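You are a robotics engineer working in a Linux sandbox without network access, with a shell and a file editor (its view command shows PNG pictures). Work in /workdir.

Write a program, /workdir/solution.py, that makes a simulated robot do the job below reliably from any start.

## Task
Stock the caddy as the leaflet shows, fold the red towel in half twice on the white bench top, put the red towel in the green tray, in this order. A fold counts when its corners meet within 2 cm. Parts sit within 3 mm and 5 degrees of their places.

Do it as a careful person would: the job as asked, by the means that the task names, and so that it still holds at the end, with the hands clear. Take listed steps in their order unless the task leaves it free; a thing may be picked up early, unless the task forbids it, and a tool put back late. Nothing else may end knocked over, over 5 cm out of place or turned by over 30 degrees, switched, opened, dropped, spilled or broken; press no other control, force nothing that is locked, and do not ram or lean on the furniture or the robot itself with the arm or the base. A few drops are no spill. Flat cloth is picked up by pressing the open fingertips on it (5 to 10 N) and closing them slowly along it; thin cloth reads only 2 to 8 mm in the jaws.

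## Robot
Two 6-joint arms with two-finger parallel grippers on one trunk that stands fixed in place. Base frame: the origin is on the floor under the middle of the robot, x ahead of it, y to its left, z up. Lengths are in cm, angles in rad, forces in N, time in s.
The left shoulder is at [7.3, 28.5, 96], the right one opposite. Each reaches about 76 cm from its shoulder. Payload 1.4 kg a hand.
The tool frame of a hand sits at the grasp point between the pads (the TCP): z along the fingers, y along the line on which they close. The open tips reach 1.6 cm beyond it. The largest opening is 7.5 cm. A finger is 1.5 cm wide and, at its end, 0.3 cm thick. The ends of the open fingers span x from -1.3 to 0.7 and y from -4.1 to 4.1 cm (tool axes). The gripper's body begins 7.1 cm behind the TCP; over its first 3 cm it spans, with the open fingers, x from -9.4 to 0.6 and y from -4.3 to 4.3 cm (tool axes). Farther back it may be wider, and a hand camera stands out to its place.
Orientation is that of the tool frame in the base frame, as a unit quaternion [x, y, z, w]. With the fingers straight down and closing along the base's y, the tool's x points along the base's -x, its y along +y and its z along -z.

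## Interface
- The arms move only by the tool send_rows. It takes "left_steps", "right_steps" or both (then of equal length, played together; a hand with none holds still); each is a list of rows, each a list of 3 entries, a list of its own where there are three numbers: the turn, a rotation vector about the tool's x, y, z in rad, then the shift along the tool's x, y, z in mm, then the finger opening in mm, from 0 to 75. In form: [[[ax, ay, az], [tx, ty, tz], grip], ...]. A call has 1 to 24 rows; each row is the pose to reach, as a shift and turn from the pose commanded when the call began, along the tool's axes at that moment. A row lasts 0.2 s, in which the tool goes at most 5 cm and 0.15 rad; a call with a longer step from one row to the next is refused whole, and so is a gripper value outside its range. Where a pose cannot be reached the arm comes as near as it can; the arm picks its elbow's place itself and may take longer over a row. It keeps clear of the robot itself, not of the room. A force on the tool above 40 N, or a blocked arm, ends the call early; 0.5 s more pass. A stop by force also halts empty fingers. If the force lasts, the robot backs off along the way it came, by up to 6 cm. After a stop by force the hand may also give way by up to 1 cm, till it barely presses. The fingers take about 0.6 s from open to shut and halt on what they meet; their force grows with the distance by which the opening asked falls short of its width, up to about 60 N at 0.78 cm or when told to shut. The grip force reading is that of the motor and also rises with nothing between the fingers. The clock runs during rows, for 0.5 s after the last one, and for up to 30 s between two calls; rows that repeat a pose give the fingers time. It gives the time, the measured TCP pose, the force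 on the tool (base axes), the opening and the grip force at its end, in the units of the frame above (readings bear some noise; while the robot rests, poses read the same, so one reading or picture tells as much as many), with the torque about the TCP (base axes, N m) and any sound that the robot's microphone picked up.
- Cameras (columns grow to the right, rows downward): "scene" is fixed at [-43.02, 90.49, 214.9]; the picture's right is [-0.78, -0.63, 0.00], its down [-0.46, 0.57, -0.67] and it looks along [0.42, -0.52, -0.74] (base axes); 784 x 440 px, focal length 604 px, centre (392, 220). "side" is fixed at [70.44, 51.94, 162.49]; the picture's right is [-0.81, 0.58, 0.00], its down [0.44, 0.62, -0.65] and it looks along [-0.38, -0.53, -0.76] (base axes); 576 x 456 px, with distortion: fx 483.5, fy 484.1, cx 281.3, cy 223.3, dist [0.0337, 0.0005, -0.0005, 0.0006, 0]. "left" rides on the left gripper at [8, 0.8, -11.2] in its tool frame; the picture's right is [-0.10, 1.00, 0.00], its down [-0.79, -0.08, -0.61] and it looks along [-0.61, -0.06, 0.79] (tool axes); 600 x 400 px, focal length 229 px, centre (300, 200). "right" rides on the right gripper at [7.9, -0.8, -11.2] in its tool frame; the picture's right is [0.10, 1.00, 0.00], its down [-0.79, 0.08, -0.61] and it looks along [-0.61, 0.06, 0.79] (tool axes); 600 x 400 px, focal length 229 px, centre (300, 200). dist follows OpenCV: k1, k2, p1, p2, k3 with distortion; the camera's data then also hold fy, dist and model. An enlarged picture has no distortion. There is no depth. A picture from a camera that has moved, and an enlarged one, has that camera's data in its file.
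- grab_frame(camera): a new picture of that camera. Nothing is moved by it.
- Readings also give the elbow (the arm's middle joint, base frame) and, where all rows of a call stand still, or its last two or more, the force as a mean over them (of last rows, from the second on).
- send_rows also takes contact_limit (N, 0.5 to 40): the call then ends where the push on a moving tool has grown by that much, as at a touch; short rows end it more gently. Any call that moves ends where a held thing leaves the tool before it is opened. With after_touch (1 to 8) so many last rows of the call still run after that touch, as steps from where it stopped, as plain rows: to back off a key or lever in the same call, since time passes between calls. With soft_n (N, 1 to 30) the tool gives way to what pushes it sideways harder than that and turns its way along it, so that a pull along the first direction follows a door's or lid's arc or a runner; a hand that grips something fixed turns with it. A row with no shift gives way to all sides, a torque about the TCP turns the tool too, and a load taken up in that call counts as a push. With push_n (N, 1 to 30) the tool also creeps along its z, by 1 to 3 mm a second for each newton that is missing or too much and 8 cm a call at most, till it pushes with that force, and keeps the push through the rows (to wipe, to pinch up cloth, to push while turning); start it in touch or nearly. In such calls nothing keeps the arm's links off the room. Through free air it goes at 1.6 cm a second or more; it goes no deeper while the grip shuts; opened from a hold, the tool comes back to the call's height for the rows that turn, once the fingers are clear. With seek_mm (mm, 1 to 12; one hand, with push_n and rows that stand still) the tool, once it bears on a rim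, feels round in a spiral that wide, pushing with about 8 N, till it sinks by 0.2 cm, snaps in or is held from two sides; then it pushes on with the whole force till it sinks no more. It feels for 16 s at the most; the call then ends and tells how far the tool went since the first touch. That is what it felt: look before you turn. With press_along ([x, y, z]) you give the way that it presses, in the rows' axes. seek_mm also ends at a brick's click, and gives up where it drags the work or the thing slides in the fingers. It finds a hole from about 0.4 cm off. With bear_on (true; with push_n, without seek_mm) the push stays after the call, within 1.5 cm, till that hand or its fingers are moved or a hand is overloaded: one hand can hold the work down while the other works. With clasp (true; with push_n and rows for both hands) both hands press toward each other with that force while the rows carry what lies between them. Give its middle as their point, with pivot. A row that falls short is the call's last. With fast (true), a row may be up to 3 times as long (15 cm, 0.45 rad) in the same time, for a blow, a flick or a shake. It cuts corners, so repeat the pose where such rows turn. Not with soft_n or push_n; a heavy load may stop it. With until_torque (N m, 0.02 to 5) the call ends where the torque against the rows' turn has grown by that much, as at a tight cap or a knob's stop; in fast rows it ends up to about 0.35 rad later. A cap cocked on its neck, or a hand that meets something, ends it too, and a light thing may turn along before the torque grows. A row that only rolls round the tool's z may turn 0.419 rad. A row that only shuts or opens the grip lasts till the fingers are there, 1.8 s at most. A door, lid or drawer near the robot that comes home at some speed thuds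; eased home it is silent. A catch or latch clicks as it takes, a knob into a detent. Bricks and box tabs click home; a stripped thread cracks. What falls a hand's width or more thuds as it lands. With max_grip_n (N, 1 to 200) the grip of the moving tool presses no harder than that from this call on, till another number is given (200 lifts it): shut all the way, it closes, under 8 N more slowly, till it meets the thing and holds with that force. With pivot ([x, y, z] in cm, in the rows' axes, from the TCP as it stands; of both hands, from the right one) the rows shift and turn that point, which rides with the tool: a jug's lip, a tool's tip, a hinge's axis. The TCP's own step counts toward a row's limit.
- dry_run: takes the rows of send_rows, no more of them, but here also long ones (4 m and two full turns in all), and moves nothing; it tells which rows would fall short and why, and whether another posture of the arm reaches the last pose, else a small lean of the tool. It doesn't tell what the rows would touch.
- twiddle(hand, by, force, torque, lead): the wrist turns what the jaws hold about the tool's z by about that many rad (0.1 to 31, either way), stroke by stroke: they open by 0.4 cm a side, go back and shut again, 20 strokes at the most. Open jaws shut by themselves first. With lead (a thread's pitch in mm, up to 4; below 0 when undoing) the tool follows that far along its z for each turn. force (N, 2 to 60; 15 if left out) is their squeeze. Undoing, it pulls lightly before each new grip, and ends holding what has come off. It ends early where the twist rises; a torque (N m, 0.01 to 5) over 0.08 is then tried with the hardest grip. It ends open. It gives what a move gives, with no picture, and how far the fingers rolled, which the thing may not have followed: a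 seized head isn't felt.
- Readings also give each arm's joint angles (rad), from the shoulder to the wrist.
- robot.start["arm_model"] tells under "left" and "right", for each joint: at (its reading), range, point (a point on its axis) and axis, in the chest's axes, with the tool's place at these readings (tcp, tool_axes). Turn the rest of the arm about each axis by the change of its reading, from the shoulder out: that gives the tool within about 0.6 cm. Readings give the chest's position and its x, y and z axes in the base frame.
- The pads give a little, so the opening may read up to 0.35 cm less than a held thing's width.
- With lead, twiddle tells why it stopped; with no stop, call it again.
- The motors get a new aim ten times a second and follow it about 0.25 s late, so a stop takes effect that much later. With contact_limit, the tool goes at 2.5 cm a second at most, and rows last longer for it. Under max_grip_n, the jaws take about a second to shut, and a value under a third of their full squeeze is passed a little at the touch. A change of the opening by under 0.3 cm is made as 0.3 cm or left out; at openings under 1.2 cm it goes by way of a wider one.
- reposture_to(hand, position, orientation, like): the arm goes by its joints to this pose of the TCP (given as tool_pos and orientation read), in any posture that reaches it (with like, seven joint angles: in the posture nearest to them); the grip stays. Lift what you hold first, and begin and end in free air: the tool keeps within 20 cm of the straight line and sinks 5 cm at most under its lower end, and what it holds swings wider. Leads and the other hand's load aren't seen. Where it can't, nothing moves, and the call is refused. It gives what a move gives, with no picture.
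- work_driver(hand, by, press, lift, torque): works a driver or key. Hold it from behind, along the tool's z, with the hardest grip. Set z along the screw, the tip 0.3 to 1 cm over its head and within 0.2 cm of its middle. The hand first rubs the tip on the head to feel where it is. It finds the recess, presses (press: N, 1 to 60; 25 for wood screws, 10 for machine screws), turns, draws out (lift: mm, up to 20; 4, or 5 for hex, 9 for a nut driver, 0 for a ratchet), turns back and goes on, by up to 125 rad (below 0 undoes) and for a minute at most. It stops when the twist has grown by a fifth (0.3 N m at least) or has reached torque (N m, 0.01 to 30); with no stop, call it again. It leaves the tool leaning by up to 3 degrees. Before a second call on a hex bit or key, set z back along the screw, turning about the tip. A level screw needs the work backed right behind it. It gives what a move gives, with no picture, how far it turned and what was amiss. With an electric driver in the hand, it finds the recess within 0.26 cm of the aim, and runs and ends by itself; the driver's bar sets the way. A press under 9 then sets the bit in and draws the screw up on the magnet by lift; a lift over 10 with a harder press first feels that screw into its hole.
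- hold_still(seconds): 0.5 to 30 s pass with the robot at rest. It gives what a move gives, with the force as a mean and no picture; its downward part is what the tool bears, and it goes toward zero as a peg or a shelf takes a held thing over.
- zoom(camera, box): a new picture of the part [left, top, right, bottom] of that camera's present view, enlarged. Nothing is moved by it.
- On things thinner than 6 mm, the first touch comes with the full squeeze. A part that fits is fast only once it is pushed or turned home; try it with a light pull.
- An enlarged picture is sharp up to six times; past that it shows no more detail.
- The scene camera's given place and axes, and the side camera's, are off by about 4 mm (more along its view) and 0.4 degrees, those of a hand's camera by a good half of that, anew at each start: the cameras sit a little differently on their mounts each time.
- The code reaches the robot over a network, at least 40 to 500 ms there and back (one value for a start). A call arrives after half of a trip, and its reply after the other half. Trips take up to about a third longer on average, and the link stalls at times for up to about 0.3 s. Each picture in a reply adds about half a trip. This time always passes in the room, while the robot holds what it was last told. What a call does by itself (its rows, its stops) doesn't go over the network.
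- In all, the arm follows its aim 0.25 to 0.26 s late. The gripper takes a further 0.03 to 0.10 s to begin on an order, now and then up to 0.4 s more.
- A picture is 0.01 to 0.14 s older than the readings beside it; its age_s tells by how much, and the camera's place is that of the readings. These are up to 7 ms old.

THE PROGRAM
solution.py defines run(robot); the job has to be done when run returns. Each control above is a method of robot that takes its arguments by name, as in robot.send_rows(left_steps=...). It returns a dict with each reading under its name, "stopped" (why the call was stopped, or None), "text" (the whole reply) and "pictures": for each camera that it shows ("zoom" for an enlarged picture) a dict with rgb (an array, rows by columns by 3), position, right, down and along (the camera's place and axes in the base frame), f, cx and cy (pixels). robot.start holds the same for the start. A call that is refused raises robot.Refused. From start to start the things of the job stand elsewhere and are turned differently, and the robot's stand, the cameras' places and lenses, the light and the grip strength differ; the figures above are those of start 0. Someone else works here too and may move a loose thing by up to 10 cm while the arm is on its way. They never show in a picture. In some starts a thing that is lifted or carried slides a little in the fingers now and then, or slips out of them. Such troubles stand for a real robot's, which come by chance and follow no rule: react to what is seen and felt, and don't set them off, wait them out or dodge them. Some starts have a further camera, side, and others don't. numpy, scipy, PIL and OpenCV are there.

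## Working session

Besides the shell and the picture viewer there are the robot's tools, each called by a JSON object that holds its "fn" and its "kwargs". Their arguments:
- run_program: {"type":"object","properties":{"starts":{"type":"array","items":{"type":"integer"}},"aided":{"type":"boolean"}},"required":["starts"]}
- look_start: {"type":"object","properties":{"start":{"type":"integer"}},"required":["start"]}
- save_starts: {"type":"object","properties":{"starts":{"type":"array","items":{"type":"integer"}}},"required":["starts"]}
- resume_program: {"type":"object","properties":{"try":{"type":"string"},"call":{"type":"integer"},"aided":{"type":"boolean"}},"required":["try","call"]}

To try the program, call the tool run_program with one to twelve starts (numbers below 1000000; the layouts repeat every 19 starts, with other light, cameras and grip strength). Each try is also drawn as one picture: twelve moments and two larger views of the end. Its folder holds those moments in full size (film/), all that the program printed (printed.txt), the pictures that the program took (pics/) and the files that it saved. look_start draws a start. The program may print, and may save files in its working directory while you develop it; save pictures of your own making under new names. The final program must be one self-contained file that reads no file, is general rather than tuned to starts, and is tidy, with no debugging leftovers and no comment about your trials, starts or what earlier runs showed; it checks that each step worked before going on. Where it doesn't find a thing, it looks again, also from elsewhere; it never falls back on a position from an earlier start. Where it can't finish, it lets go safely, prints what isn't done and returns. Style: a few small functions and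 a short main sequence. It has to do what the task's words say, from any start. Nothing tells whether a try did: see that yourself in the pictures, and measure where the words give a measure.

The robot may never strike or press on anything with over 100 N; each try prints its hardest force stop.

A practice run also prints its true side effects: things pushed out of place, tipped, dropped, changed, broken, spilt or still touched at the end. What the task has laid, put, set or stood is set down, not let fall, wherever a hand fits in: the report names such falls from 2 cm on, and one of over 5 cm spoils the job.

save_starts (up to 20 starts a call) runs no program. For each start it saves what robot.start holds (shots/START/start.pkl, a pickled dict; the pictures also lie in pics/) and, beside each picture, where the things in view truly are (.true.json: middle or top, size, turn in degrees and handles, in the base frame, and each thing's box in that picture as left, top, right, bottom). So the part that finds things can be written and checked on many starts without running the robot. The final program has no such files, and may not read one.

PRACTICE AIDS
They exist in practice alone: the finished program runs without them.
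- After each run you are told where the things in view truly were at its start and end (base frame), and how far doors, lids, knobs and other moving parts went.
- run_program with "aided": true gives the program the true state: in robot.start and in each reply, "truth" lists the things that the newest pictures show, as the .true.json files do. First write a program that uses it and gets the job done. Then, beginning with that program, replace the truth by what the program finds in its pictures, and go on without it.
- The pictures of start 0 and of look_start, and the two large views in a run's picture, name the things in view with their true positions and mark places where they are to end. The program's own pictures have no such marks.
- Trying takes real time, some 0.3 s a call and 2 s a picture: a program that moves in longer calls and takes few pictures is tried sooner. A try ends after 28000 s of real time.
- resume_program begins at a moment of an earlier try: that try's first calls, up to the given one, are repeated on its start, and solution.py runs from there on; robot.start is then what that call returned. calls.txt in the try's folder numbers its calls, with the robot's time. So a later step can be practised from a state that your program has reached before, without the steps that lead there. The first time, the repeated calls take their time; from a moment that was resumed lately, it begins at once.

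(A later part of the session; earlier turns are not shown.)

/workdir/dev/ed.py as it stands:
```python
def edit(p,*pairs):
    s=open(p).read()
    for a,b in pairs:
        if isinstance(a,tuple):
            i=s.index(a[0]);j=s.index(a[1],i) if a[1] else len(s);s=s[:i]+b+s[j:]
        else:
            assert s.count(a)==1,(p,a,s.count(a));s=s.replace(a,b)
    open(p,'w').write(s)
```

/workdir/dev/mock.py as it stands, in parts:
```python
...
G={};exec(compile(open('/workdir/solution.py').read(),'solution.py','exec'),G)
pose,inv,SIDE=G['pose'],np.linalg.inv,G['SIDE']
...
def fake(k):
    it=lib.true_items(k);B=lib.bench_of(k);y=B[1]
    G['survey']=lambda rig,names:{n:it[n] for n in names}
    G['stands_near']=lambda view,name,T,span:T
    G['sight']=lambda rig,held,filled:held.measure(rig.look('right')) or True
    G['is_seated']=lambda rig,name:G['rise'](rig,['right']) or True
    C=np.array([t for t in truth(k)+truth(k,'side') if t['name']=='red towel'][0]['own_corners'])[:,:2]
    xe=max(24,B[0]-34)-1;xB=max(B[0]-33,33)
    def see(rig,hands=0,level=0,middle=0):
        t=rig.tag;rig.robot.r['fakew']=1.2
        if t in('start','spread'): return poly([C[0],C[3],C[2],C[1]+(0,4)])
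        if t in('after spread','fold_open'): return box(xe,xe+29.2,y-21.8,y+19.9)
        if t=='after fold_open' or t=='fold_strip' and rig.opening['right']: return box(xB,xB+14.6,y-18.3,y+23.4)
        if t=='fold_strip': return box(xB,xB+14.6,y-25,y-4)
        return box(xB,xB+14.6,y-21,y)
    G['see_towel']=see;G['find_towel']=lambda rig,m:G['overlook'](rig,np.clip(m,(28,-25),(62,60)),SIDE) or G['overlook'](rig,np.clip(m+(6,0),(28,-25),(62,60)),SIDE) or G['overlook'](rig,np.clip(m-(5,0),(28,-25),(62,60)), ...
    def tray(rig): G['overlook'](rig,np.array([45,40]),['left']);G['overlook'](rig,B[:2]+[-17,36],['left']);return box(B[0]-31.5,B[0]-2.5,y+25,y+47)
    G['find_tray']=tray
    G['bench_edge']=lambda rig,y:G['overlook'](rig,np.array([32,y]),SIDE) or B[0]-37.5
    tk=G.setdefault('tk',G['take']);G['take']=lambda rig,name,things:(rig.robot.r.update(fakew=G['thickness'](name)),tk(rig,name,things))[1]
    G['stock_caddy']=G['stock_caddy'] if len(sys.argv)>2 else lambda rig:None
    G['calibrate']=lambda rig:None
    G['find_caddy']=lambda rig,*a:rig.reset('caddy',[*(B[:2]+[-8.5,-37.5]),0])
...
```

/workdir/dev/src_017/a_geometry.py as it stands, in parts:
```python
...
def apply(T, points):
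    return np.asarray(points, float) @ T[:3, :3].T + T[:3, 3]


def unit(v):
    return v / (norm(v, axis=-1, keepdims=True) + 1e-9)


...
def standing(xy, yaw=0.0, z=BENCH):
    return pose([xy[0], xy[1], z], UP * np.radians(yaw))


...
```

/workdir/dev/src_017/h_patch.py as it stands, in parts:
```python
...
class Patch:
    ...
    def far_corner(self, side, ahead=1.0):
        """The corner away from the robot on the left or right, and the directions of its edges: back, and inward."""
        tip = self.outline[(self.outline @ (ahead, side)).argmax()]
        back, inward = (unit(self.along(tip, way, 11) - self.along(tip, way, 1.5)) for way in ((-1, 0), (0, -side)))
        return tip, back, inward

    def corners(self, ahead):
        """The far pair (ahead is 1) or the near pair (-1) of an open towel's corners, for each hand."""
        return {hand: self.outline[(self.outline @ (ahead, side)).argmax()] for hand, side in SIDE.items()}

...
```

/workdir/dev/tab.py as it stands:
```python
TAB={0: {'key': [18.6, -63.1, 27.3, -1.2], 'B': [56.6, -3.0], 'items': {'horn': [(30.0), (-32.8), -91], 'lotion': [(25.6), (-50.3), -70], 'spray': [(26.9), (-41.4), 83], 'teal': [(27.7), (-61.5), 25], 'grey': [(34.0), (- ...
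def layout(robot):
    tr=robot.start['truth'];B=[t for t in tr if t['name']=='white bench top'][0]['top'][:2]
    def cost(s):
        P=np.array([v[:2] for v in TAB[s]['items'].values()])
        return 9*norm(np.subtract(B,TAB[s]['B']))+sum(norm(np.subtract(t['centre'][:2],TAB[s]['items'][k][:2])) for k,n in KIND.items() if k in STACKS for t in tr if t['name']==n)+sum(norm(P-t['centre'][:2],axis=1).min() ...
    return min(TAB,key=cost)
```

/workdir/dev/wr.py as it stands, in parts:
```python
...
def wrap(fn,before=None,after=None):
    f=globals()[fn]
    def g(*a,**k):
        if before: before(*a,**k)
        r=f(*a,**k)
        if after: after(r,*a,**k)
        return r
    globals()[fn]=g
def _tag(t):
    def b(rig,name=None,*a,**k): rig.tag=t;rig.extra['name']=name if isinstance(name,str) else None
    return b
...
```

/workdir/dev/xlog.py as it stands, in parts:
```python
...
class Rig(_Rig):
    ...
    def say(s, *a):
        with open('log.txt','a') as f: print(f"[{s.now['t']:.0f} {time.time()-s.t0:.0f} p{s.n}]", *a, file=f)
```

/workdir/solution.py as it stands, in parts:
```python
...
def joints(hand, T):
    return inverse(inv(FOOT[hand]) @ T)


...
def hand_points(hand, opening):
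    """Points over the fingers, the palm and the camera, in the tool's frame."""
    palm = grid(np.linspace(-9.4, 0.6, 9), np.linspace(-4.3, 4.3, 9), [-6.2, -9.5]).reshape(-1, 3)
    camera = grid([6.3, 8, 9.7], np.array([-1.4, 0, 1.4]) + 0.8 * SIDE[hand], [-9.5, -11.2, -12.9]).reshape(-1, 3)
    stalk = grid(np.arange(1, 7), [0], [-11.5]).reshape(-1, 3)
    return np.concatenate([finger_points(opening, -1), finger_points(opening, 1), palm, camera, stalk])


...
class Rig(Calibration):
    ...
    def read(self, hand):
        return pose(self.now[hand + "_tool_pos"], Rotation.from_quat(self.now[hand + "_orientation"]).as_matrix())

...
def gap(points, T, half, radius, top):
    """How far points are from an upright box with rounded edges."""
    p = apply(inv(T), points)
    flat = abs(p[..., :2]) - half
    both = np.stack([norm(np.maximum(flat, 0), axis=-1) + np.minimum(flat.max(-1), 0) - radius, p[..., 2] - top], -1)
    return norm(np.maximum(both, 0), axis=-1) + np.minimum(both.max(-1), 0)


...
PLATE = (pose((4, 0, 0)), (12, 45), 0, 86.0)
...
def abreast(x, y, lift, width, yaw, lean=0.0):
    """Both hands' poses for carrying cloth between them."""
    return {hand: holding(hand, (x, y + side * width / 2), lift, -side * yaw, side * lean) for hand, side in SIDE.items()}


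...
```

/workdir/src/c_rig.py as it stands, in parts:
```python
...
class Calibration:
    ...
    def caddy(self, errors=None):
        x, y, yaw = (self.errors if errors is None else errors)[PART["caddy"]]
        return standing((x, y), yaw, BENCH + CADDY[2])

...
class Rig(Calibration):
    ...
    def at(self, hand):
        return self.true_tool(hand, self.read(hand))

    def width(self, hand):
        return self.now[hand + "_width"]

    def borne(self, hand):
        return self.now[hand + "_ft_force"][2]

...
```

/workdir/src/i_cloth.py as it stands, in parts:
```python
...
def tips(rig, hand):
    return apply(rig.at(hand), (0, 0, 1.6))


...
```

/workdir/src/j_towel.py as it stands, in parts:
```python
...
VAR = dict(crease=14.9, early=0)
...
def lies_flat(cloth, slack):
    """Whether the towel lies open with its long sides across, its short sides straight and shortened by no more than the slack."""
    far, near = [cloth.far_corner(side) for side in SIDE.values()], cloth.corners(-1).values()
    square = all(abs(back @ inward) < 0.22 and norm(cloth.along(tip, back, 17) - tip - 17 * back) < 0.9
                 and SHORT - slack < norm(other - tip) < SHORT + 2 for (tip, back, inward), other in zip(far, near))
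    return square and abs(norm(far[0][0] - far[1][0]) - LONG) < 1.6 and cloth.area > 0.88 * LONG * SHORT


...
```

```bash
cd /workdir/dev; cat > e12.py <<'EOF'
def tcorn(rig):
    t=[t for t in rig.now.get('truth') or [] if t['name']=='red towel']
    if t: rig.tw=t[0]
    return apply(rig.off,rig.tw['own_corners']) if hasattr(rig,'tw') else np.zeros((4,3))
def spread_of(C): return max(norm((a-b)[:2]) for a in C for b in C)
def rel(C): return ' '.join('(%.1f %.1f %.1f)'%(*(c-C.mean(0))[:2],c[2]-74) for c in C)
def report(rig,tag):
    C=tcorn(rig);rig.say(tag,'w',rig.width('left'),rig.width('right'),' | '.join(' '.join('%.1f'%v for v in c) for c in C),getattr(rig,'tw',{}).get('lies_open'),getattr(rig,'tw',{}).get('top_z'),'tips',*[tips(rig,h).round(1) for h in SIDE if rig.opening[h]<7.4]);return C
def stage(fn):
    f=globals()[fn]
    def g(rig,*a,**k):
        rig.tag=fn;rig.say('>',fn)
        try: r=f(rig,*a,**k)
        except Failed as e: report(rig,'FAIL %s %s'%(fn,e));raise
        C=report(rig,'<'+fn);rig.tag='after '+fn
        if fn=='fold_open': rig.say('F1',rig.var,(C[1]-C[0]).round(1),(C[2]-C[3]).round(1));zooms(rig,C,'zoom1')
        if fn=='fold_strip': rig.say('F2 %.1f'%spread_of(C),rel(C),'dT',(C[2:].mean(0)-C[:2].mean(0))[:2])
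        if fn=='lay_in_tray': rig.say('END %.1f'%spread_of(C),rel(C),'K',C.mean(0)[:2]-rig.trayc)
        return r
    globals()[fn]=g
def zooms(rig,C,tag): pass
for fn in ('spread','fold_open','fold_strip','lay_in_tray'): stage(fn)
def _ft(r,rig,middle):
    C=tcorn(rig);rig.say('SEE area %.0f'%r.area,r.size,'yaw %.1f'%r.yaw,r.middle,r.whole,'flat',lies_flat(r,1.2),[round(float(norm(r.corners(1)[h]-r.corners(-1)[h])),1) for h in SIDE],'far',*[r.far_corner(s)[0]-C[k,:2] for s,k in((1,1),(-1,2))])
wrap('find_towel',None,_ft)
wrap('find_tray',None,lambda r,rig:rig.say('TRAY',r.middle-rig.trayc,r.size,round(r.yaw,1),r.whole))
wrap('bench_edge',_tag('edge'),lambda r,rig,y:rig.say('EDGE',round(r,1),round(rig.B[0]-37.5,1)))
def _pb(rig,spots,*a):
    C=report(rig,'  prepinch')
    if rig.tag=='spread': rig.say('  aim',[round(float(np.degrees(np.arcsin(-rig.at(h)[2,0])))) for h in spots],*[(int(k),v[0]-C[k,:2]) for v in spots.values() for k in [norm(C[:,:2]-v[0],axis=1).argmin()]])
    else: rig.say('  aim',*[round(float((spots[h][0]-C[k,:2])@unit(np.array([1,-1])*(C[1]-C[2])[[1,0]])),2) for h,k in(('left',1),('right',2))])
wrap('pinch',_pb,lambda r,rig,*a:report(rig,'  pinched'))
wrap('nip',lambda rig,hand,edge,inward,*a:rig.say('  nip',edge,inward,'rel',edge-tcorn(rig)[:,:2][2]),lambda r,rig,*a:report(rig,'  nipped'))
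def _cb(r,rig,stages,speed):
    if speed!=5 and speed!=15: report(rig,'  carried')
wrap('carry',None,_cb)
def _p0(rig,poses,depth): rig.trace=lambda:' '.join('%.1f/%.0f'%(tips(rig,h)[2]-74,rig.borne(h)) for h in poses);rig.traced=[]
def _p1(r,rig,poses,depth): rig.trace=None;rig.say('  press',*poses,' | '.join(rig.traced[1:]))
wrap('press',_p0,_p1)
wrap('lay_end',lambda rig,end,inward:rig.say('  target',end-tcorn(rig)[1,:2],inward))
def _cal(r,rig):
    s=layout(rig.robot);i=ST.index(s) if s in ST else s
    rig.var=variant(i);VAR.update(rig.var)
    rig.off=rig.caddy()@inv(standing(np.add(TAB[s]['B'],[-8.5,-37.5]),0,77));rig.say('layout',s,VAR,rig.off[:2,3])
    rig.B=apply(rig.off,[*TAB[s]['B'],74])[:2];rig.trayc=rig.B+[-17,36]
wrap('calibrate',_tag('cal'),_cal)
def _st(r,rig): rig.say('STOCKED');rig.extra=dict(off=rig.off);rig.tag='start'
wrap('stock_caddy',None,_st)
wrap('withdraw',lambda rig:rig.say('DONE'))
ST=[18,2,1,5,10,9,13,16,17,7,0,15]
def variant(i): return dict(early=[0,60,75][i%3])
EOF
python3 - <<'EOF'
from ed import edit
edit('mock.py',("if t in('start','spread')","if t in('start','spread','edge','cal')"),("    G['stock_caddy']=G['stock_caddy'] if len(sys.argv)>2 else lambda rig:None\n    G['calibrate']=lambda rig:None","    G['stock_caddy']=G['stock_caddy'] if len(sys.argv)>2 else lambda rig:G['_st'](0,rig)\n    G['calibrate']=lambda rig:G['_cal'](0,rig)"))
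EOF
cat build.sh; ./build.sh dev/xlog.py dev/tab.py dev/wr.py dev/e12.py; python3 mock.py "[18,2,1,5,10,9]"
```

```text
#!/bin/bash
# build.sh [extra dev files...]
cd /workdir; cat src/[a-y]_*.py "$@" > solution.py; python3 -m py_compile solution.py && wc -l solution.py
1806 solution.py
[163 1 p0] FAIL lay_in_tray the towel does not lie folded in the tray w 7.5 7.5 22.1 9.0 74.3 | 36.6 13.9 74.3 | 48.4 10.4 76.9 | 27.1 -5.3 74.3 0.34 79.9 tips
[163 1 p0] DONE
[160 1 p0] FAIL lay_in_tray the towel does not lie folded in the tray w 7.5 7.5 46.8 23.9 74.3 | 59.9 18.4 74.3 | 68.4 6.9 76.8 | 41.1 3.7 74.3 0.37 79.5 tips
[160 1 p0] DONE
[160 1 p0] FAIL lay_in_tray the towel does not lie folded in the tray w 7.5 7.5 30.0 15.1 74.3 | 43.8 19.6 74.3 | 55.7 18.1 77.5 | 38.6 -2.9 74.3 0.35 79.8 tips
[160 1 p0] DONE
[160 1 p0] FAIL lay_in_tray the towel does not lie folded in the tray w 7.5 7.5 32.8 6.3 74.3 | 47.3 5.9 74.3 | 58.4 -0.4 76.7 | 34.2 -13.5 74.3 0.35 79.8 tips
[160 1 p0] DONE
[161 1 p0] FAIL lay_in_tray the towel does not lie folded in the tray w 7.5 7.5 32.1 8.4 74.3 | 46.2 11.6 74.3 | 58.4 8.9 76.7 | 38.8 -9.6 74.3 0.34 79.7 tips
[161 1 p0] DONE
[162 1 p0] FAIL lay_in_tray the towel does not lie folded in the tray w 7.5 7.5 45.3 7.5 74.3 | 59.9 6.4 74.3 | 71.1 -0.8 76.7 | 46.1 -11.1 74.9 0.34 79.5 tips
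[162 1 p0] DONE
===== 18
Not done: putting the towel in the tray; the towel does not lie folded in the tray.
===== 2
Not done: putting the towel in the tray; the towel does not lie folded in the tray.
===== 1
Not done: putting the towel in the tray; the towel does not lie folded in the tray.
===== 5
Not done: putting the towel in the tray; the towel does not lie folded in the tray.
===== 10
Not done: putting the towel in the tray; the towel does not lie folded in the tray.
===== 9
Not done: putting the towel in the tray; the towel does not lie folded in the tray.
```

```bash
cd /workdir/dev; cat > q21.py <<'EOF'
G={};exec(open('/workdir/solution.py').read(),G);globals().update(G)
for end,y in ((31.5,0),(31.5,12),(39.5,6)):
  for e in (60,75):
    for ahead,lift,lean in [(21, 17, e), (17, 12, e), (10, 8, e), (5.5, 4.7, 48), (2.5, 3.2, 38), (0, 1.6, 35)]:
        P=abreast(end+ahead,y,lift,38.1,90,lean)
        print(end,y,lean,*[(h[0],T[:3,2].round(2),round(min(gap(apply(T,hand_points(h,1)),*PLATE)),1),round(apply(T,hand_points(h,0))[:,2].min()-74,1),joints(h,T).round(1)) for h,T in P.items()])
EOF
python3 q21.py | cut -c1-220 | sed 's/array//g;s/np.float64//g' | awk 'NR<=12 || NR>=19 && NR<=24'
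```

```text
31.5 0 60 ('l', ([ 0.87, -0.03, -0.5 ]), (25.6), (16.7), ([-0.4,  0.3,  2.3, -0.4,  1.9,  1.3])) ('r', ([ 0.87,  0.03, -0.5 ]), (25.6), (16.7), ([ 0.4,  0.3,  2
31.5 0 60 ('l', ([ 0.87, -0.03, -0.5 ]), (20.5), (11.7), ([-0.5,  0.3,  2.5, -0.7,  2. ,  1.2])) ('r', ([ 0.87,  0.03, -0.5 ]), (20.5), (11.7), ([ 0.5,  0.3,  2
31.5 0 60 ('l', ([ 0.87, -0.03, -0.5 ]), (12.8), (7.7), ([-0.6,  0.4,  2.7, -1. ,  2.1,  1.2])) ('r', ([ 0.87,  0.03, -0.5 ]), (12.8), (7.7), ([ 0.6,  0.4,  2.7
31.5 0 48 ('l', ([ 0.74, -0.05, -0.67]), (9.9), (4.4), ([-0.7,  0.3,  2.8, -0.7,  2. ,  1. ])) ('r', ([ 0.74,  0.05, -0.67]), (9.9), (4.4), ([ 0.7,  0.3,  2.8, 
31.5 0 38 ('l', ([ 0.62, -0.05, -0.79]), (7.8), (2.9), ([-0.7,  0.3,  2.7, -0.4,  1.9,  0.9])) ('r', ([ 0.62,  0.05, -0.79]), (7.8), (2.9), ([ 0.7,  0.3,  2.7, 
31.5 0 35 ('l', ([ 0.57, -0.06, -0.82]), (5.6), (1.4), ([-0.8,  0.3,  2.8, -0.4,  1.9,  0.9])) ('r', ([ 0.57,  0.06, -0.82]), (5.6), (1.4), ([ 0.8,  0.3,  2.8, 
31.5 0 75 ('l', ([ 0.97, -0.02, -0.26]), (23.6), (14.8), ([-0.5,  0.4,  2.4, -1. ,  2. ,  1.4])) ('r', ([ 0.97,  0.02, -0.26]), (23.6), (14.8), ([ 0.5,  0.4,  2
31.5 0 75 ('l', ([ 0.97, -0.02, -0.26]), (18.5), (9.8), ([-0.5,  0.6,  2.6, -1.3,  2.1,  1.4])) ('r', ([ 0.97,  0.02, -0.26]), (18.5), (9.8), ([ 0.5,  0.6,  2.6
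31.5 0 75 ('l', ([ 0.94, -0.01, -0.33]), (11.6), (6.5), ([-0.7,  0.7,  2.8, -1.5,  2.2,  1.3])) ('r', ([ 0.94,  0.01, -0.33]), (11.6), (6.5), ([ 0.7,  0.7,  2.8
31.5 0 48 ('l', ([ 0.74, -0.05, -0.67]), (9.9), (4.4), ([-0.7,  0.3,  2.8, -0.7,  2. ,  1. ])) ('r', ([ 0.74,  0.05, -0.67]), (9.9), (4.4), ([ 0.7,  0.3,  2.8, 
31.5 0 38 ('l', ([ 0.62, -0.05, -0.79]), (7.8), (2.9), ([-0.7,  0.3,  2.7, -0.4,  1.9,  0.9])) ('r', ([ 0.62,  0.05, -0.79]), (7.8), (2.9), ([ 0.7,  0.3,  2.7, 
31.5 0 35 ('l', ([ 0.57, -0.06, -0.82]), (5.6), (1.4), ([-0.8,  0.3,  2.8, -0.4,  1.9,  0.9])) ('r', ([ 0.57,  0.06, -0.82]), (5.6), (1.4), ([ 0.8,  0.3,  2.8, 
31.5 12 75 ('l', ([ 0.97, -0.02, -0.26]), (23.6), (14.8), ([-0.1,  0.4,  2.6, -1.1,  1.7,  1.5])) ('r', ([ 0.97,  0.02, -0.26]), (23.6), (14.8), ([ 0.8,  0.6,  
31.5 12 75 ('l', ([ 0.96, -0.02, -0.28]), (18.6), (10.1), ([-0.1,  0.5,  2.7, -1.4,  1.7,  1.5])) ('r', ([ 0.97,  0.02, -0.26]), (18.5), (9.8), ([ 0.8,  0.7,  2
31.5 12 75 ('l', ([ 0.74, -0.03, -0.67]), (14.4), (7.7), ([-0.1,  0.1,  2.8, -0.6,  1.6,  1.4])) ('r', ([ 0.97,  0.02, -0.26]), (11.3), (5.8), ([ 1. ,  0.8,  2.
31.5 12 48 ('l', ([ 0.57, -0.05, -0.82]), (11.2), (4.5), ([-0.1,  0.1,  2.8, -0.3,  1.6,  1.4])) ('r', ([ 0.74,  0.05, -0.67]), (9.9), (4.4), ([ 1. ,  0.5,  2.3
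31.5 12 38 ('l', ([ 0.46, -0.06, -0.88]), (9.0), (3.0), ([-0.1,  0.1,  2.8, -0.2,  1.6,  1.4])) ('r', ([ 0.62,  0.05, -0.79]), (7.8), (2.9), ([ 1. ,  0.5,  2.3,
31.5 12 35 ('l', ([ 0.34, -0.07, -0.94]), (7.6), (1.4), ([-0.1,  0.1,  2.8, -0.1,  1.5,  1.4])) ('r', ([ 0.57,  0.06, -0.82]), (5.6), (1.4), ([ 1.1,  0.5,  2.3,
```

```bash
cd /workdir/dev; sed -i 's/early=\[0,60,75\]/early=[0,55,70]/' e12.py; ./build.sh dev/xlog.py dev/tab.py dev/wr.py dev/e12.py
```

```text
1806 solution.py
```

{"fn": "run_program", "kwargs": {"starts": [132,116,115,119,124,123,127,130,131,121,114,129], "aided": true}}

```text
start 132: the program ran to its end; ended at 671 s after 419 calls; force stops 0; side effects: none; picture: runs/018_start132/film.png
truly, at the start (base frame, cm): signal horn middle [35.5, -13.9, 80.2], turned 36.0 degrees; sun lotion bottle middle [28.3, -29.0, 80.0], turned -43.0 degrees; sting spray can middle [19.9, -27.6, 79.4], turned 101.0 degrees; lesson wax block middle [21.9, -47.6, 76.7], turned -13.0 degrees; lesson wax block middle [39.0, -49.3, 76.7], turned -134.0 degrees; face zinc stick middle [25.2, -20.4, 77.5], turned 116.0 degrees; face zinc stick middle [23.0, -56.3, 77.5], turned -60.0 degrees; face zinc stick middle [28.0, -41.5, 77.5], turned 35.0 degrees; face zinc stick middle [21.7, -15.3, 77.5], turned 23.0 degrees; red towel middle [34.1, 9.0, 75.9], its own corners [[22.1, 9.0, 74.3], [36.6, 13.9, 74.3], [48.4, 10.4, 76.9], [27.1, -5.4, 74.3]], 34% lying open; white bench top top [51.6, 7.0, 74.0], turned -90.0 degrees; green tray top [34.6, 43.0, 74.4], turned -90.0 degrees; lesson caddy middle [43.1, -30.5, 75.5], turned -90.0 degrees; leaflet middle [69.6, -17.5, 87.3], turned -102.0 degrees
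truly, at the end (base frame, cm): signal horn middle [49.1, -23.4, 81.0], turned 66.0 degrees; sun lotion bottle middle [49.2, -30.5, 80.8], turned -44.0 degrees; sting spray can middle [49.1, -37.5, 80.2], turned 122.0 degrees; lesson wax block middle [42.9, -25.6, 77.5], turned -90.0 degrees; lesson wax block middle [43.0, -35.6, 77.5], turned 90.0 degrees; face zinc stick middle [37.1, -22.3, 78.3], turned 106.0 degrees; face zinc stick middle [37.2, -27.7, 78.3], turned 80.0 degrees; face zinc stick middle [37.2, -33.1, 78.3], turned 135.0 degrees; face zinc stick middle [37.2, -38.6, 78.3], turned -27.0 degrees; red towel middle [33.8, 44.6, 75.6], its own corners [[23.4, 51.4, 74.8], [24.8, 51.0, 74.7], [23.7, 49.8, 76.7], [23.4, 51.7, 75.4]], 26% lying open; white bench top top [51.6, 7.0, 74.0], turned -90.0 degrees; green tray top [34.6, 43.0, 74.4], turned -90.0 degrees; green tray middle [34.6, 43.0, 76.0], turned -90.0 degrees; lesson caddy middle [43.1, -30.5, 75.5], turned -90.0 degrees
Done: the caddy is stocked and the towel lies folded in the tray.

start 116: the program ran to its end; ended at 607 s after 390 calls; force stops 0; side effects: none; picture: runs/018_start116/film.png
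truly, at the start (base frame, cm): signal horn middle [48.0, -41.0, 80.2], turned -2.0 degrees; sun lotion bottle middle [49.1, -34.8, 80.0], turned -102.0 degrees; sting spray can middle [47.1, -13.6, 79.4], turned 85.0 degrees; lesson wax block middle [39.2, -48.1, 76.7], turned -73.0 degrees; lesson wax block middle [39.2, -31.9, 76.7], turned -6.0 degrees; face zinc stick middle [62.1, -49.0, 77.5], turned -98.0 degrees; face zinc stick middle [55.6, -39.8, 77.5], turned -78.0 degrees; face zinc stick middle [45.9, -5.2, 77.5], turned 143.0 degrees; face zinc stick middle [49.4, -23.3, 77.5], turned 12.0 degrees; red towel middle [55.2, 14.5, 75.9], its own corners [[46.8, 23.9, 74.3], [59.9, 18.4, 74.3], [68.4, 6.9, 76.8], [41.1, 3.7, 74.3]], 37% lying open; white bench top top [71.6, 12.0, 74.0], turned -90.0 degrees; green tray top [54.6, 48.0, 74.4], turned -90.0 degrees
truly, at the end (base frame, cm): signal horn middle [69.1, -18.4, 81.0], turned -12.0 degrees; sun lotion bottle middle [69.2, -25.4, 80.8], turned -53.0 degrees; sting spray can middle [69.1, -32.5, 80.2], turned 64.0 degrees; lesson wax block middle [63.0, -20.5, 77.5], turned 90.0 degrees; lesson wax block middle [63.0, -30.6, 77.5], turned -90.0 degrees; face zinc stick middle [57.2, -17.5, 78.3], turned -30.0 degrees; face zinc stick middle [57.1, -22.8, 78.3], turned -18.0 degrees; face zinc stick middle [57.2, -28.3, 78.3], turned 163.0 degrees; face zinc stick middle [57.2, -33.6, 78.3], turned 2.0 degrees; red towel middle [55.1, 14.5, 75.9], its own corners [[46.8, 23.9, 74.3], [59.9, 18.4, 74.3], [68.2, 6.2, 76.9], [40.6, 4.0, 74.3]], 37% lying open; white bench top top [71.6, 12.0, 74.0], turned -90.0 degrees; green tray top [54.6, 48.0, 74.4], turned -90.0 degrees; green tray middle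 [54.6, 48.0, 76.0], turned -90.0 degrees
Not done: folding the towel, putting the towel in the tray; the towel is not folded.

start 115: the program ran to its end; ended at 692 s after 480 calls; force stops 0; side effects: none; picture: runs/018_start115/film.png
truly, at the start (base frame, cm): signal horn middle [31.9, -45.5, 80.2], turned -39.0 degrees; sun lotion bottle middle [21.0, -13.1, 80.0], turned 42.0 degrees; sting spray can middle [34.0, -18.1, 79.4], turned -81.0 degrees; lesson wax block middle [27.1, -26.3, 76.7], turned 146.0 degrees; lesson wax block middle [41.7, -40.7, 76.7], turned 179.0 degrees; face zinc stick middle [33.5, -11.1, 77.5], turned -97.0 degrees; face zinc stick middle [28.3, -39.0, 77.5], turned -172.0 degrees; face zinc stick middle [27.7, -13.0, 77.5], turned -64.0 degrees; face zinc stick middle [35.7, -31.1, 77.5], turned -92.0 degrees; red towel middle [42.1, 13.9, 75.9], its own corners [[30.0, 15.1, 74.3], [43.8, 19.6, 74.3], [55.7, 18.1, 77.5], [38.6, -2.9, 74.3]], 35% lying open; white bench top top [56.6, 12.0, 74.0], turned -90.0 degrees; green tray top [39.6, 48.0, 74.4], turned -90.0 degrees; lesson caddy middle [48.1, -25.5, 75.5], turned -90.0 degrees
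truly, at the end (base frame, cm): signal horn middle [54.2, -18.4, 81.0], turned 51.0 degrees; sun lotion bottle middle [54.2, -25.4, 80.8], turned 32.0 degrees; sting spray can middle [54.2, -32.5, 80.2], turned -101.0 degrees; lesson wax block middle [47.8, -20.5, 77.5], turned 90.0 degrees; lesson wax block middle [48.0, -30.6, 77.5], turned 90.0 degrees; face zinc stick middle [42.2, -17.3, 78.3], turned -87.0 degrees; face zinc stick middle [42.2, -22.7, 78.3], turned -62.0 degrees; face zinc stick middle [42.2, -28.1, 78.3], turned -64.0 degrees; face zinc stick middle [42.2, -33.6, 78.3], turned -102.0 degrees; red towel middle [40.0, 48.5, 75.8], its own corners [[29.6, 54.1, 74.7], [29.4, 55.3, 75.4], [29.6, 54.9, 76.0], [30.9, 53.9, 76.5]], 25% lying open; white bench top top [56.6, 12.0, 74.0], turned -90.0 degrees; green tray top [39.6, 48.0, 74.4], turned -90.0 degrees; green tray middle [39.6, 48.0, 76.0], turned -90.0 degrees; lesson caddy middle [48.1, -25.5, 75.5], turned -90.0 degrees
Done: the caddy is stocked and the towel lies folded in the tray.

start 119: the program ran to its end; ended at 799 s after 482 calls; force stops 0; side effects: none; picture: runs/018_start119/film.png
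truly, at the start (base frame, cm): signal horn middle [38.7, -37.9, 80.2], turned -164.0 degrees; sun lotion bottle middle [38.5, -25.9, 80.0], turned 5.0 degrees; sting spray can middle [44.7, -14.1, 79.4], turned 69.0 degrees; lesson wax block middle [30.8, -43.3, 76.7], turned 36.0 degrees; lesson wax block middle [35.2, -52.4, 76.7], turned 139.0 degrees; face zinc stick middle [49.6, -49.6, 77.5], turned -108.0 degrees; face zinc stick middle [33.3, -15.6, 77.5], turned -74.0 degrees; face zinc stick middle [27.7, -24.2, 77.5], turned 27.0 degrees; face zinc stick middle [32.7, -25.5, 77.5], turned 79.0 degrees; red towel middle [43.8, 1.0, 75.9], its own corners [[32.8, 6.3, 74.3], [47.3, 5.9, 74.3], [58.4, -0.4, 76.7], [34.2, -13.5, 74.3]], 35% lying open; white bench top top [61.6, 7.0, 74.0], turned -90.0 degrees; green tray top [44.6, 43.0, 74.4], turned -90.0 degrees; lesson caddy middle [53.1, -30.5, 75.5], turned -90.0 degrees
truly, at the end (base frame, cm): signal horn middle [59.2, -23.5, 81.0], turned -93.0 degrees; sun lotion bottle middle [59.2, -30.6, 80.8], turned -5.0 degrees; sting spray can middle [59.2, -37.4, 80.2], turned 39.0 degrees; lesson wax block middle [52.9, -25.5, 77.5], turned -90.0 degrees; lesson wax block middle [53.0, -35.6, 77.5], turned 90.0 degrees; face zinc stick middle [47.0, -22.5, 78.3], turned -38.0 degrees; face zinc stick middle [47.2, -27.7, 78.3], turned -53.0 degrees; face zinc stick middle [47.0, -33.3, 78.3], turned 27.0 degrees; face zinc stick middle [47.2, -38.7, 78.3], turned 59.0 degrees; red towel middle [44.8, 43.4, 75.8], its own corners [[33.9, 46.3, 74.7], [33.3, 47.1, 75.0], [32.9, 48.3, 75.3], [34.5, 49.3, 75.8]], 26% lying open; white bench top top [61.6, 7.0, 74.0], turned -90.0 degrees; green tray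 top [44.6, 43.0, 74.4], turned -90.0 degrees; green tray middle [44.6, 43.0, 76.0], turned -90.0 degrees; lesson caddy middle [53.1, -30.5, 75.5], turned -90.0 degrees
Done: the caddy is stocked and the towel lies folded in the tray.

start 124: the program ran to its end; ended at 642 s after 417 calls; force stops 0; side effects: none; picture: runs/018_start124/film.png
truly, at the start (base frame, cm): signal horn middle [28.8, -60.0, 80.2], turned 28.0 degrees; sun lotion bottle middle [52.1, -59.4, 80.0], turned -19.0 degrees; sting spray can middle [50.1, -20.1, 79.4], turned 22.0 degrees; lesson wax block middle [38.3, -58.1, 76.7], turned 125.0 degrees; lesson wax block middle [40.2, -19.9, 76.7], turned -178.0 degrees; face zinc stick middle [39.7, -37.2, 77.5], turned -103.0 degrees; face zinc stick middle [30.4, -12.8, 77.5], turned 3.0 degrees; face zinc stick middle [37.6, -25.9, 77.5], turned 154.0 degrees; face zinc stick middle [29.7, -37.1, 77.5], turned -138.0 degrees; red towel middle [44.1, 6.2, 75.9], its own corners [[32.1, 8.4, 74.3], [46.2, 11.6, 74.3], [58.4, 8.9, 76.7], [38.8, -9.6, 74.3]], 34% lying open; white bench top top [61.6, 2.0, 74.0], turned -90.0 degrees; green tray top [44.6, 38.0, 74.4], turned -90.0 degrees; lesson caddy middle [53.1, -35.5, 75.5], turned -90.0 degrees
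truly, at the end (base frame, cm): signal horn middle [59.2, -28.5, 81.0], turned 50.0 degrees; sun lotion bottle middle [59.2, -35.4, 80.8], turned -19.0 degrees; sting spray can middle [59.0, -42.6, 80.2], turned 3.0 degrees; lesson wax block middle [52.8, -30.6, 77.5], turned 90.0 degrees; lesson wax block middle [52.9, -40.6, 77.5], turned 90.0 degrees; face zinc stick middle [47.2, -27.3, 78.3], turned -43.0 degrees; face zinc stick middle [47.2, -32.8, 78.3], turned 13.0 degrees; face zinc stick middle [47.2, -38.2, 78.3], turned 74.0 degrees; face zinc stick middle [47.1, -43.5, 78.3], turned -117.0 degrees; red towel middle [44.5, 38.8, 75.8], its own corners [[33.7, 42.8, 74.7], [33.1, 43.9, 75.1], [33.1, 44.1, 75.6], [34.9, 45.4, 75.9]], 26% lying open; white bench top top [61.6, 2.0, 74.0], turned -90.0 degrees; green tray top [44.6, 38.0, 74.4], turned -90.0 degrees; green tray middle [44.6, 38.0, 76.0], turned -90.0 degrees; lesson caddy middle [53.1, -35.5, 75.5], turned -90.0 degrees
Done: the caddy is stocked and the towel lies folded in the tray.

start 123: the program ran to its end; ended at 593 s after 402 calls; force stops 0; side effects: none; picture: runs/018_start123/film.png
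truly, at the start (base frame, cm): signal horn middle [38.7, -54.1, 80.2], turned -73.0 degrees; sun lotion bottle middle [44.3, -31.6, 80.0], turned -82.0 degrees; sting spray can middle [50.0, -12.8, 79.4], turned 165.0 degrees; lesson wax block middle [41.9, -38.0, 76.7], turned 168.0 degrees; lesson wax block middle [31.9, -51.6, 76.7], turned 93.0 degrees; face zinc stick middle [36.2, -12.0, 77.5], turned -86.0 degrees; face zinc stick middle [34.7, -39.4, 77.5], turned 97.0 degrees; face zinc stick middle [35.2, -21.0, 77.5], turned -105.0 degrees; face zinc stick middle [44.3, -44.9, 77.5], turned 17.0 degrees; red towel middle [56.5, 1.9, 75.9], its own corners [[45.3, 7.5, 74.3], [59.9, 6.4, 74.3], [71.1, -0.8, 76.7], [46.1, -11.1, 74.9]], 34% lying open; white bench top top [66.6, 7.0, 74.0], turned -90.0 degrees; green tray top [49.6, 43.0, 74.4], turned -90.0 degrees
truly, at the end (base frame, cm): signal horn middle [64.1, -23.6, 81.0], turned -68.0 degrees; sun lotion bottle middle [64.2, -30.6, 80.8], turned -82.0 degrees; sting spray can middle [64.2, -37.6, 80.2], turned 135.0 degrees; lesson wax block middle [58.0, -25.6, 77.5], turned -90.0 degrees; lesson wax block middle [58.0, -35.4, 77.5], turned 90.0 degrees; face zinc stick middle [52.2, -22.3, 78.3], turned -56.0 degrees; face zinc stick middle [52.2, -27.7, 78.3], turned 167.0 degrees; face zinc stick middle [52.2, -33.1, 78.3], turned -75.0 degrees; face zinc stick middle [52.2, -38.5, 78.3], turned 27.0 degrees; red towel middle [49.6, 43.7, 75.8], its own corners [[38.8, 47.9, 74.7], [38.7, 48.5, 75.2], [38.1, 49.5, 75.6], [39.7, 49.3, 76.6]], 25% lying open; white bench top top [66.6, 7.0, 74.0], turned -90.0 degrees; green tray top [49.6, 43.0, 74.4], turned -90.0 degrees; green tray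 middle [49.6, 43.0, 76.0], turned -90.0 degrees; lesson caddy middle [58.1, -30.5, 75.5], turned -90.0 degrees
Done: the caddy is stocked and the towel lies folded in the tray.

start 127: the program ran to its end; ended at 507 s after 385 calls; force stops 0; side effects: none; picture: runs/018_start127/film.png
truly, at the start (base frame, cm): signal horn middle [28.4, -21.9, 80.2], turned 80.0 degrees; sun lotion bottle middle [40.6, -50.0, 80.0], turned 112.0 degrees; sting spray can middle [23.3, -49.1, 79.4], turned 105.0 degrees; lesson wax block middle [32.1, -54.2, 76.7], turned -138.0 degrees; lesson wax block middle [33.5, -30.5, 76.7], turned -112.0 degrees; face zinc stick middle [34.5, -19.9, 77.5], turned -171.0 degrees; face zinc stick middle [34.4, -43.9, 77.5], turned -170.0 degrees; face zinc stick middle [49.9, -11.2, 77.5], turned 149.0 degrees; face zinc stick middle [33.0, -13.4, 77.5], turned -106.0 degrees; red towel middle [43.4, 8.2, 75.9], its own corners [[35.5, 17.6, 74.3], [48.5, 12.0, 74.4], [56.2, 0.2, 77.5], [28.7, -2.1, 74.3]], 37% lying open; white bench top top [56.6, 7.0, 74.0], turned -90.0 degrees; green tray top [39.6, 43.0, 74.4], turned -90.0 degrees; lesson caddy middle [48.1, -30.5, 75.5], turned -90.0 degrees
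truly, at the end (base frame, cm): signal horn middle [54.1, -23.4, 81.0], turned 100.0 degrees; sun lotion bottle middle [54.2, -30.4, 80.8], turned 131.0 degrees; sting spray can middle [54.2, -37.5, 80.2], turned 175.0 degrees; lesson wax block middle [47.9, -25.6, 77.5], turned 90.0 degrees; lesson wax block middle [48.0, -35.4, 77.5], turned 90.0 degrees; face zinc stick middle [42.1, -22.5, 78.3], turned -141.0 degrees; face zinc stick middle [42.2, -27.7, 78.3], turned -90.0 degrees; face zinc stick middle [42.2, -33.1, 78.3], turned 179.0 degrees; face zinc stick middle [42.2, -38.6, 78.3], turned -166.0 degrees; red towel middle [39.3, 43.3, 75.8], its own corners [[28.3, 46.7, 74.7], [28.1, 47.6, 75.1], [27.7, 49.1, 75.2], [29.3, 48.9, 76.4]], 26% lying open; white bench top top [56.6, 7.0, 74.0], turned -90.0 degrees; green tray top [39.6, 43.0, 74.4], turned -90.0 degrees; green tray middle [39.6, 43.0, 76.0], turned -90.0 degrees; lesson caddy middle [48.1, -30.5, 75.5], turned -90.0 degrees
Done: the caddy is stocked and the towel lies folded in the tray.

start 130: the program ran to its end; ended at 624 s after 463 calls; force stops 0; side effects: none; picture: runs/018_start130/film.png
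truly, at the start (base frame, cm): signal horn middle [51.3, -45.5, 80.2], turned 0.0 degrees; sun lotion bottle middle [32.7, -38.0, 80.0], turned -171.0 degrees; sting spray can middle [26.2, -16.4, 79.4], turned 91.0 degrees; lesson wax block middle [27.7, -54.2, 76.7], turned 116.0 degrees; lesson wax block middle [43.6, -16.1, 76.7], turned -176.0 degrees; face zinc stick middle [27.1, -33.9, 77.5], turned -180.0 degrees; face zinc stick middle [35.8, -52.7, 77.5], turned -111.0 degrees; face zinc stick middle [41.2, -47.2, 77.5], turned -166.0 degrees; face zinc stick middle [33.7, -16.4, 77.5], turned 13.0 degrees; red towel middle [36.2, 9.1, 75.9], its own corners [[24.1, 11.3, 74.3], [38.2, 14.6, 74.3], [50.6, 11.7, 76.8], [30.8, -6.9, 74.3]], 35% lying open; white bench top top [56.6, 7.0, 74.0], turned -90.0 degrees; green tray top [39.6, 43.0, 74.4], turned -90.0 degrees; lesson caddy middle [48.1, -30.5, 75.5], turned -90.0 degrees
truly, at the end (base frame, cm): signal horn middle [54.2, -23.6, 81.0], turned 80.0 degrees; sun lotion bottle middle [54.1, -30.4, 80.8], turned -151.0 degrees; sting spray can middle [54.2, -37.5, 80.2], turned 21.0 degrees; lesson wax block middle [47.8, -25.6, 77.5], turned -89.0 degrees; lesson wax block middle [48.0, -35.5, 77.5], turned 90.0 degrees; face zinc stick middle [42.2, -22.4, 78.3], turned -80.0 degrees; face zinc stick middle [42.2, -27.7, 78.3], turned -21.0 degrees; face zinc stick middle [42.2, -33.1, 78.3], turned -87.0 degrees; face zinc stick middle [42.2, -38.7, 78.3], turned -28.0 degrees; red towel middle [39.4, 43.7, 75.6], its own corners [[28.0, 49.4, 75.1], [28.9, 48.7, 74.7], [29.6, 49.2, 76.6], [28.1, 49.2, 75.7]], 27% lying open; white bench top top [56.6, 7.0, 74.0], turned -90.0 degrees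; green tray top [39.6, 43.0, 74.4], turned -90.0 degrees; green tray middle [39.6, 43.0, 76.0], turned -90.0 degrees; lesson caddy middle [48.1, -30.5, 75.5], turned -90.0 degrees
Done: the caddy is stocked and the towel lies folded in the tray.

start 131: the program ran to its end; ended at 552 s after 423 calls; force stops 0; side effects: none; picture: runs/018_start131/film.png
truly, at the start (base frame, cm): signal horn middle [35.2, -17.7, 80.2], turned -174.0 degrees; sun lotion bottle middle [38.5, -33.1, 80.0], turned 54.0 degrees; sting spray can middle [29.7, -41.1, 79.4], turned 66.0 degrees; lesson wax block middle [31.2, -61.4, 76.7], turned -56.0 degrees; lesson wax block middle [38.1, -50.7, 76.7], turned -170.0 degrees; face zinc stick middle [31.3, -31.1, 77.5], turned 13.0 degrees; face zinc stick middle [38.9, -59.4, 77.5], turned -51.0 degrees; face zinc stick middle [41.7, -17.2, 77.5], turned -68.0 degrees; face zinc stick middle [29.2, -18.4, 77.5], turned 169.0 degrees; red towel middle [43.0, -0.4, 76.0], its own corners [[32.6, 4.9, 74.3], [47.3, 4.3, 74.3], [57.7, -2.6, 75.5], [33.1, -12.4, 74.3]], 34% lying open; white bench top top [61.6, 2.0, 74.0], turned -90.0 degrees; green tray top [44.6, 38.0, 74.4], turned -90.0 degrees; lesson caddy middle [53.1, -35.5, 75.5], turned -90.0 degrees
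truly, at the end (base frame, cm): signal horn middle [59.2, -28.4, 81.0], turned -133.0 degrees; sun lotion bottle middle [59.2, -35.4, 80.8], turned 54.0 degrees; sting spray can middle [59.2, -42.5, 80.2], turned 96.0 degrees; lesson wax block middle [52.9, -30.4, 77.5], turned -91.0 degrees; lesson wax block middle [53.0, -40.4, 77.5], turned 90.0 degrees; face zinc stick middle [47.2, -27.5, 78.3], turned 62.0 degrees; face zinc stick middle [47.1, -32.8, 78.3], turned 19.0 degrees; face zinc stick middle [47.1, -38.3, 78.3], turned -158.0 degrees; face zinc stick middle [47.2, -43.6, 78.3], turned 119.0 degrees; red towel middle [43.5, 38.8, 75.6], its own corners [[33.7, 44.9, 74.7], [33.2, 45.8, 75.3], [33.5, 46.2, 75.8], [34.9, 46.1, 76.5]], 26% lying open; white bench top top [61.6, 2.0, 74.0], turned -90.0 degrees; green tray top [44.6, 38.0, 74.4], turned -90.0 degrees; green tray middle [44.6, 38.0, 76.0], turned -90.0 degrees; lesson caddy middle [53.1, -35.5, 75.5], turned -90.0 degrees
Done: the caddy is stocked and the towel lies folded in the tray.

start 121: the program ran to its end; ended at 633 s after 434 calls; force stops 0; side effects: none; picture: runs/018_start121/film.png
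truly, at the start (base frame, cm): signal horn middle [27.5, -32.1, 80.2], turned -81.0 degrees; sun lotion bottle middle [25.0, -56.0, 80.0], turned 168.0 degrees; sting spray can middle [32.9, -12.6, 79.4], turned 54.0 degrees; lesson wax block middle [43.5, -47.1, 76.7], turned 180.0 degrees; lesson wax block middle [29.0, -45.0, 76.7], turned -90.0 degrees; face zinc stick middle [38.2, -56.7, 77.5], turned -64.0 degrees; face zinc stick middle [42.7, -10.5, 77.5], turned 8.0 degrees; face zinc stick middle [32.9, -36.6, 77.5], turned -6.0 degrees; face zinc stick middle [34.0, -31.4, 77.5], turned -72.0 degrees; red towel middle [37.6, 8.1, 75.9], its own corners [[25.4, 10.2, 74.3], [39.4, 13.6, 74.3], [51.8, 11.1, 76.9], [32.7, -7.9, 74.3]], 35% lying open; white bench top top [56.6, 7.0, 74.0], turned -90.0 degrees; green tray top [39.6, 43.0, 74.4], turned -90.0 degrees; lesson caddy middle [48.1, -30.5, 75.5], turned -90.0 degrees
truly, at the end (base frame, cm): signal horn middle [54.1, -23.4, 81.0], turned -61.0 degrees; sun lotion bottle middle [54.2, -30.5, 80.8], turned -102.0 degrees; sting spray can middle [54.2, -37.4, 80.2], turned 14.0 degrees; lesson wax block middle [47.9, -25.6, 77.5], turned -90.0 degrees; lesson wax block middle [48.0, -35.6, 77.5], turned -89.0 degrees; face zinc stick middle [42.2, -22.4, 78.3], turned 76.0 degrees; face zinc stick middle [42.2, -27.8, 78.3], turned 27.0 degrees; face zinc stick middle [42.1, -33.1, 78.3], turned 54.0 degrees; face zinc stick middle [42.2, -38.6, 78.3], turned -122.0 degrees; red towel middle [38.7, 44.2, 75.6], its own corners [[27.8, 50.5, 75.5], [28.1, 49.7, 74.7], [29.7, 50.4, 76.6], [28.3, 50.3, 76.2]], 26% lying open; white bench top top [56.6, 7.0, 74.0], turned -90.0 degrees; green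 tray top [39.6, 43.0, 74.4], turned -90.0 degrees; green tray middle [39.6, 43.0, 76.0], turned -90.0 degrees; lesson caddy middle [48.1, -30.5, 75.5], turned -90.0 degrees
Done: the caddy is stocked and the towel lies folded in the tray.

start 114: the program ran to its end; ended at 506 s after 383 calls; force stops 0; side effects: none; picture: runs/018_start114/film.png
truly, at the start (base frame, cm): signal horn middle [30.0, -32.8, 80.2], turned 179.0 degrees; sun lotion bottle middle [25.6, -50.3, 80.0], turned -160.0 degrees; sting spray can middle [26.9, -41.4, 79.4], turned -7.0 degrees; lesson wax block middle [27.7, -61.5, 76.7], turned -65.0 degrees; lesson wax block middle [34.0, -41.8, 76.7], turned 98.0 degrees; face zinc stick middle [46.4, -61.5, 77.5], turned 45.0 degrees; face zinc stick middle [42.3, -55.6, 77.5], turned -101.0 degrees; face zinc stick middle [32.7, -23.3, 77.5], turned 30.0 degrees; face zinc stick middle [28.1, -11.9, 77.5], turned -30.0 degrees; red towel middle [45.8, -2.7, 75.9], its own corners [[34.5, 2.8, 74.3], [49.3, 1.8, 74.3], [60.0, -5.6, 77.5], [35.0, -15.9, 74.3]], 35% lying open; white bench top top [56.6, -3.0, 74.0], turned -90.0 degrees; green tray top [39.6, 33.0, 74.4], turned -90.0 degrees; lesson caddy middle [48.1, -40.5, 75.5], turned -90.0 degrees; green tray middle [39.6, 33.0, 76.0], turned -90.0 degrees
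truly, at the end (base frame, cm): signal horn middle [54.2, -33.4, 81.0], turned -111.0 degrees; sun lotion bottle middle [54.1, -40.4, 80.8], turned -130.0 degrees; sting spray can middle [54.2, -47.5, 80.2], turned 43.0 degrees; lesson wax block middle [47.9, -35.6, 77.5], turned -90.0 degrees; lesson wax block middle [48.0, -45.4, 77.5], turned 90.0 degrees; face zinc stick middle [42.2, -32.3, 78.3], turned 134.0 degrees; face zinc stick middle [42.1, -37.8, 78.3], turned -140.0 degrees; face zinc stick middle [42.2, -43.3, 78.3], turned -50.0 degrees; face zinc stick middle [42.2, -48.5, 78.3], turned -99.0 degrees; red towel middle [38.6, 33.8, 75.6], its own corners [[27.9, 37.5, 74.7], [27.2, 38.3, 75.3], [26.8, 39.0, 75.8], [28.3, 39.8, 76.5]], 27% lying open; white bench top top [56.6, -3.0, 74.0], turned -90.0 degrees; green tray top [39.6, 33.0, 74.4], turned -90.0 degrees; green tray middle [39.6, 33.0, 76.0], turned -90.0 degrees; lesson caddy middle [48.1, -40.5, 75.5], turned -90.0 degrees
Done: the caddy is stocked and the towel lies folded in the tray.

start 129: the program ran to its end; ended at 608 s after 422 calls; force stops 0; side effects: none; picture: runs/018_start129/film.png
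truly, at the start (base frame, cm): signal horn middle [57.0, -63.2, 80.2], turned -17.0 degrees; sun lotion bottle middle [35.2, -32.7, 80.0], turned -14.0 degrees; sting spray can middle [35.7, -14.5, 79.4], turned 152.0 degrees; lesson wax block middle [36.3, -60.8, 76.7], turned 34.0 degrees; lesson wax block middle [36.0, -50.7, 76.7], turned 144.0 degrees; face zinc stick middle [39.8, -26.3, 77.5], turned 78.0 degrees; face zinc stick middle [45.7, -47.6, 77.5], turned -92.0 degrees; face zinc stick middle [54.3, -21.0, 77.5], turned 85.0 degrees; face zinc stick middle [38.9, -39.3, 77.5], turned 140.0 degrees; red towel middle [53.0, 1.1, 75.9], its own corners [[43.6, 9.2, 74.3], [57.8, 4.8, 74.5], [66.7, -5.2, 76.5], [40.0, -9.4, 74.3]], 36% lying open; white bench top top [66.6, -3.0, 74.0], turned -90.0 degrees; green tray top [49.6, 33.0, 74.4], turned -90.0 degrees; green tray middle [49.6, 33.0, 76.0], turned -90.0 degrees
truly, at the end (base frame, cm): signal horn middle [64.2, -33.4, 81.0], turned -26.0 degrees; sun lotion bottle middle [64.2, -40.4, 80.8], turned -23.0 degrees; sting spray can middle [64.2, -47.5, 80.2], turned 102.0 degrees; lesson wax block middle [58.0, -35.5, 77.5], turned 90.0 degrees; lesson wax block middle [58.0, -45.5, 77.5], turned 90.0 degrees; face zinc stick middle [52.2, -32.3, 78.3], turned 118.0 degrees; face zinc stick middle [52.1, -37.7, 78.3], turned -22.0 degrees; face zinc stick middle [52.1, -43.2, 78.3], turned 6.0 degrees; face zinc stick middle [52.2, -48.6, 78.3], turned 140.0 degrees; red towel middle [49.2, 33.1, 75.6], its own corners [[39.6, 39.0, 74.7], [38.9, 39.6, 75.2], [37.9, 39.5, 76.1], [39.2, 39.5, 76.7]], 27% lying open; white bench top top [66.6, -3.0, 74.0], turned -90.0 degrees; green tray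 top [49.6, 33.0, 74.4], turned -90.0 degrees; green tray middle [49.6, 33.0, 76.0], turned -90.0 degrees; lesson caddy middle [58.1, -40.5, 75.5], turned -90.0 degrees
Done: the caddy is stocked and the towel lies folded in the tray.
```

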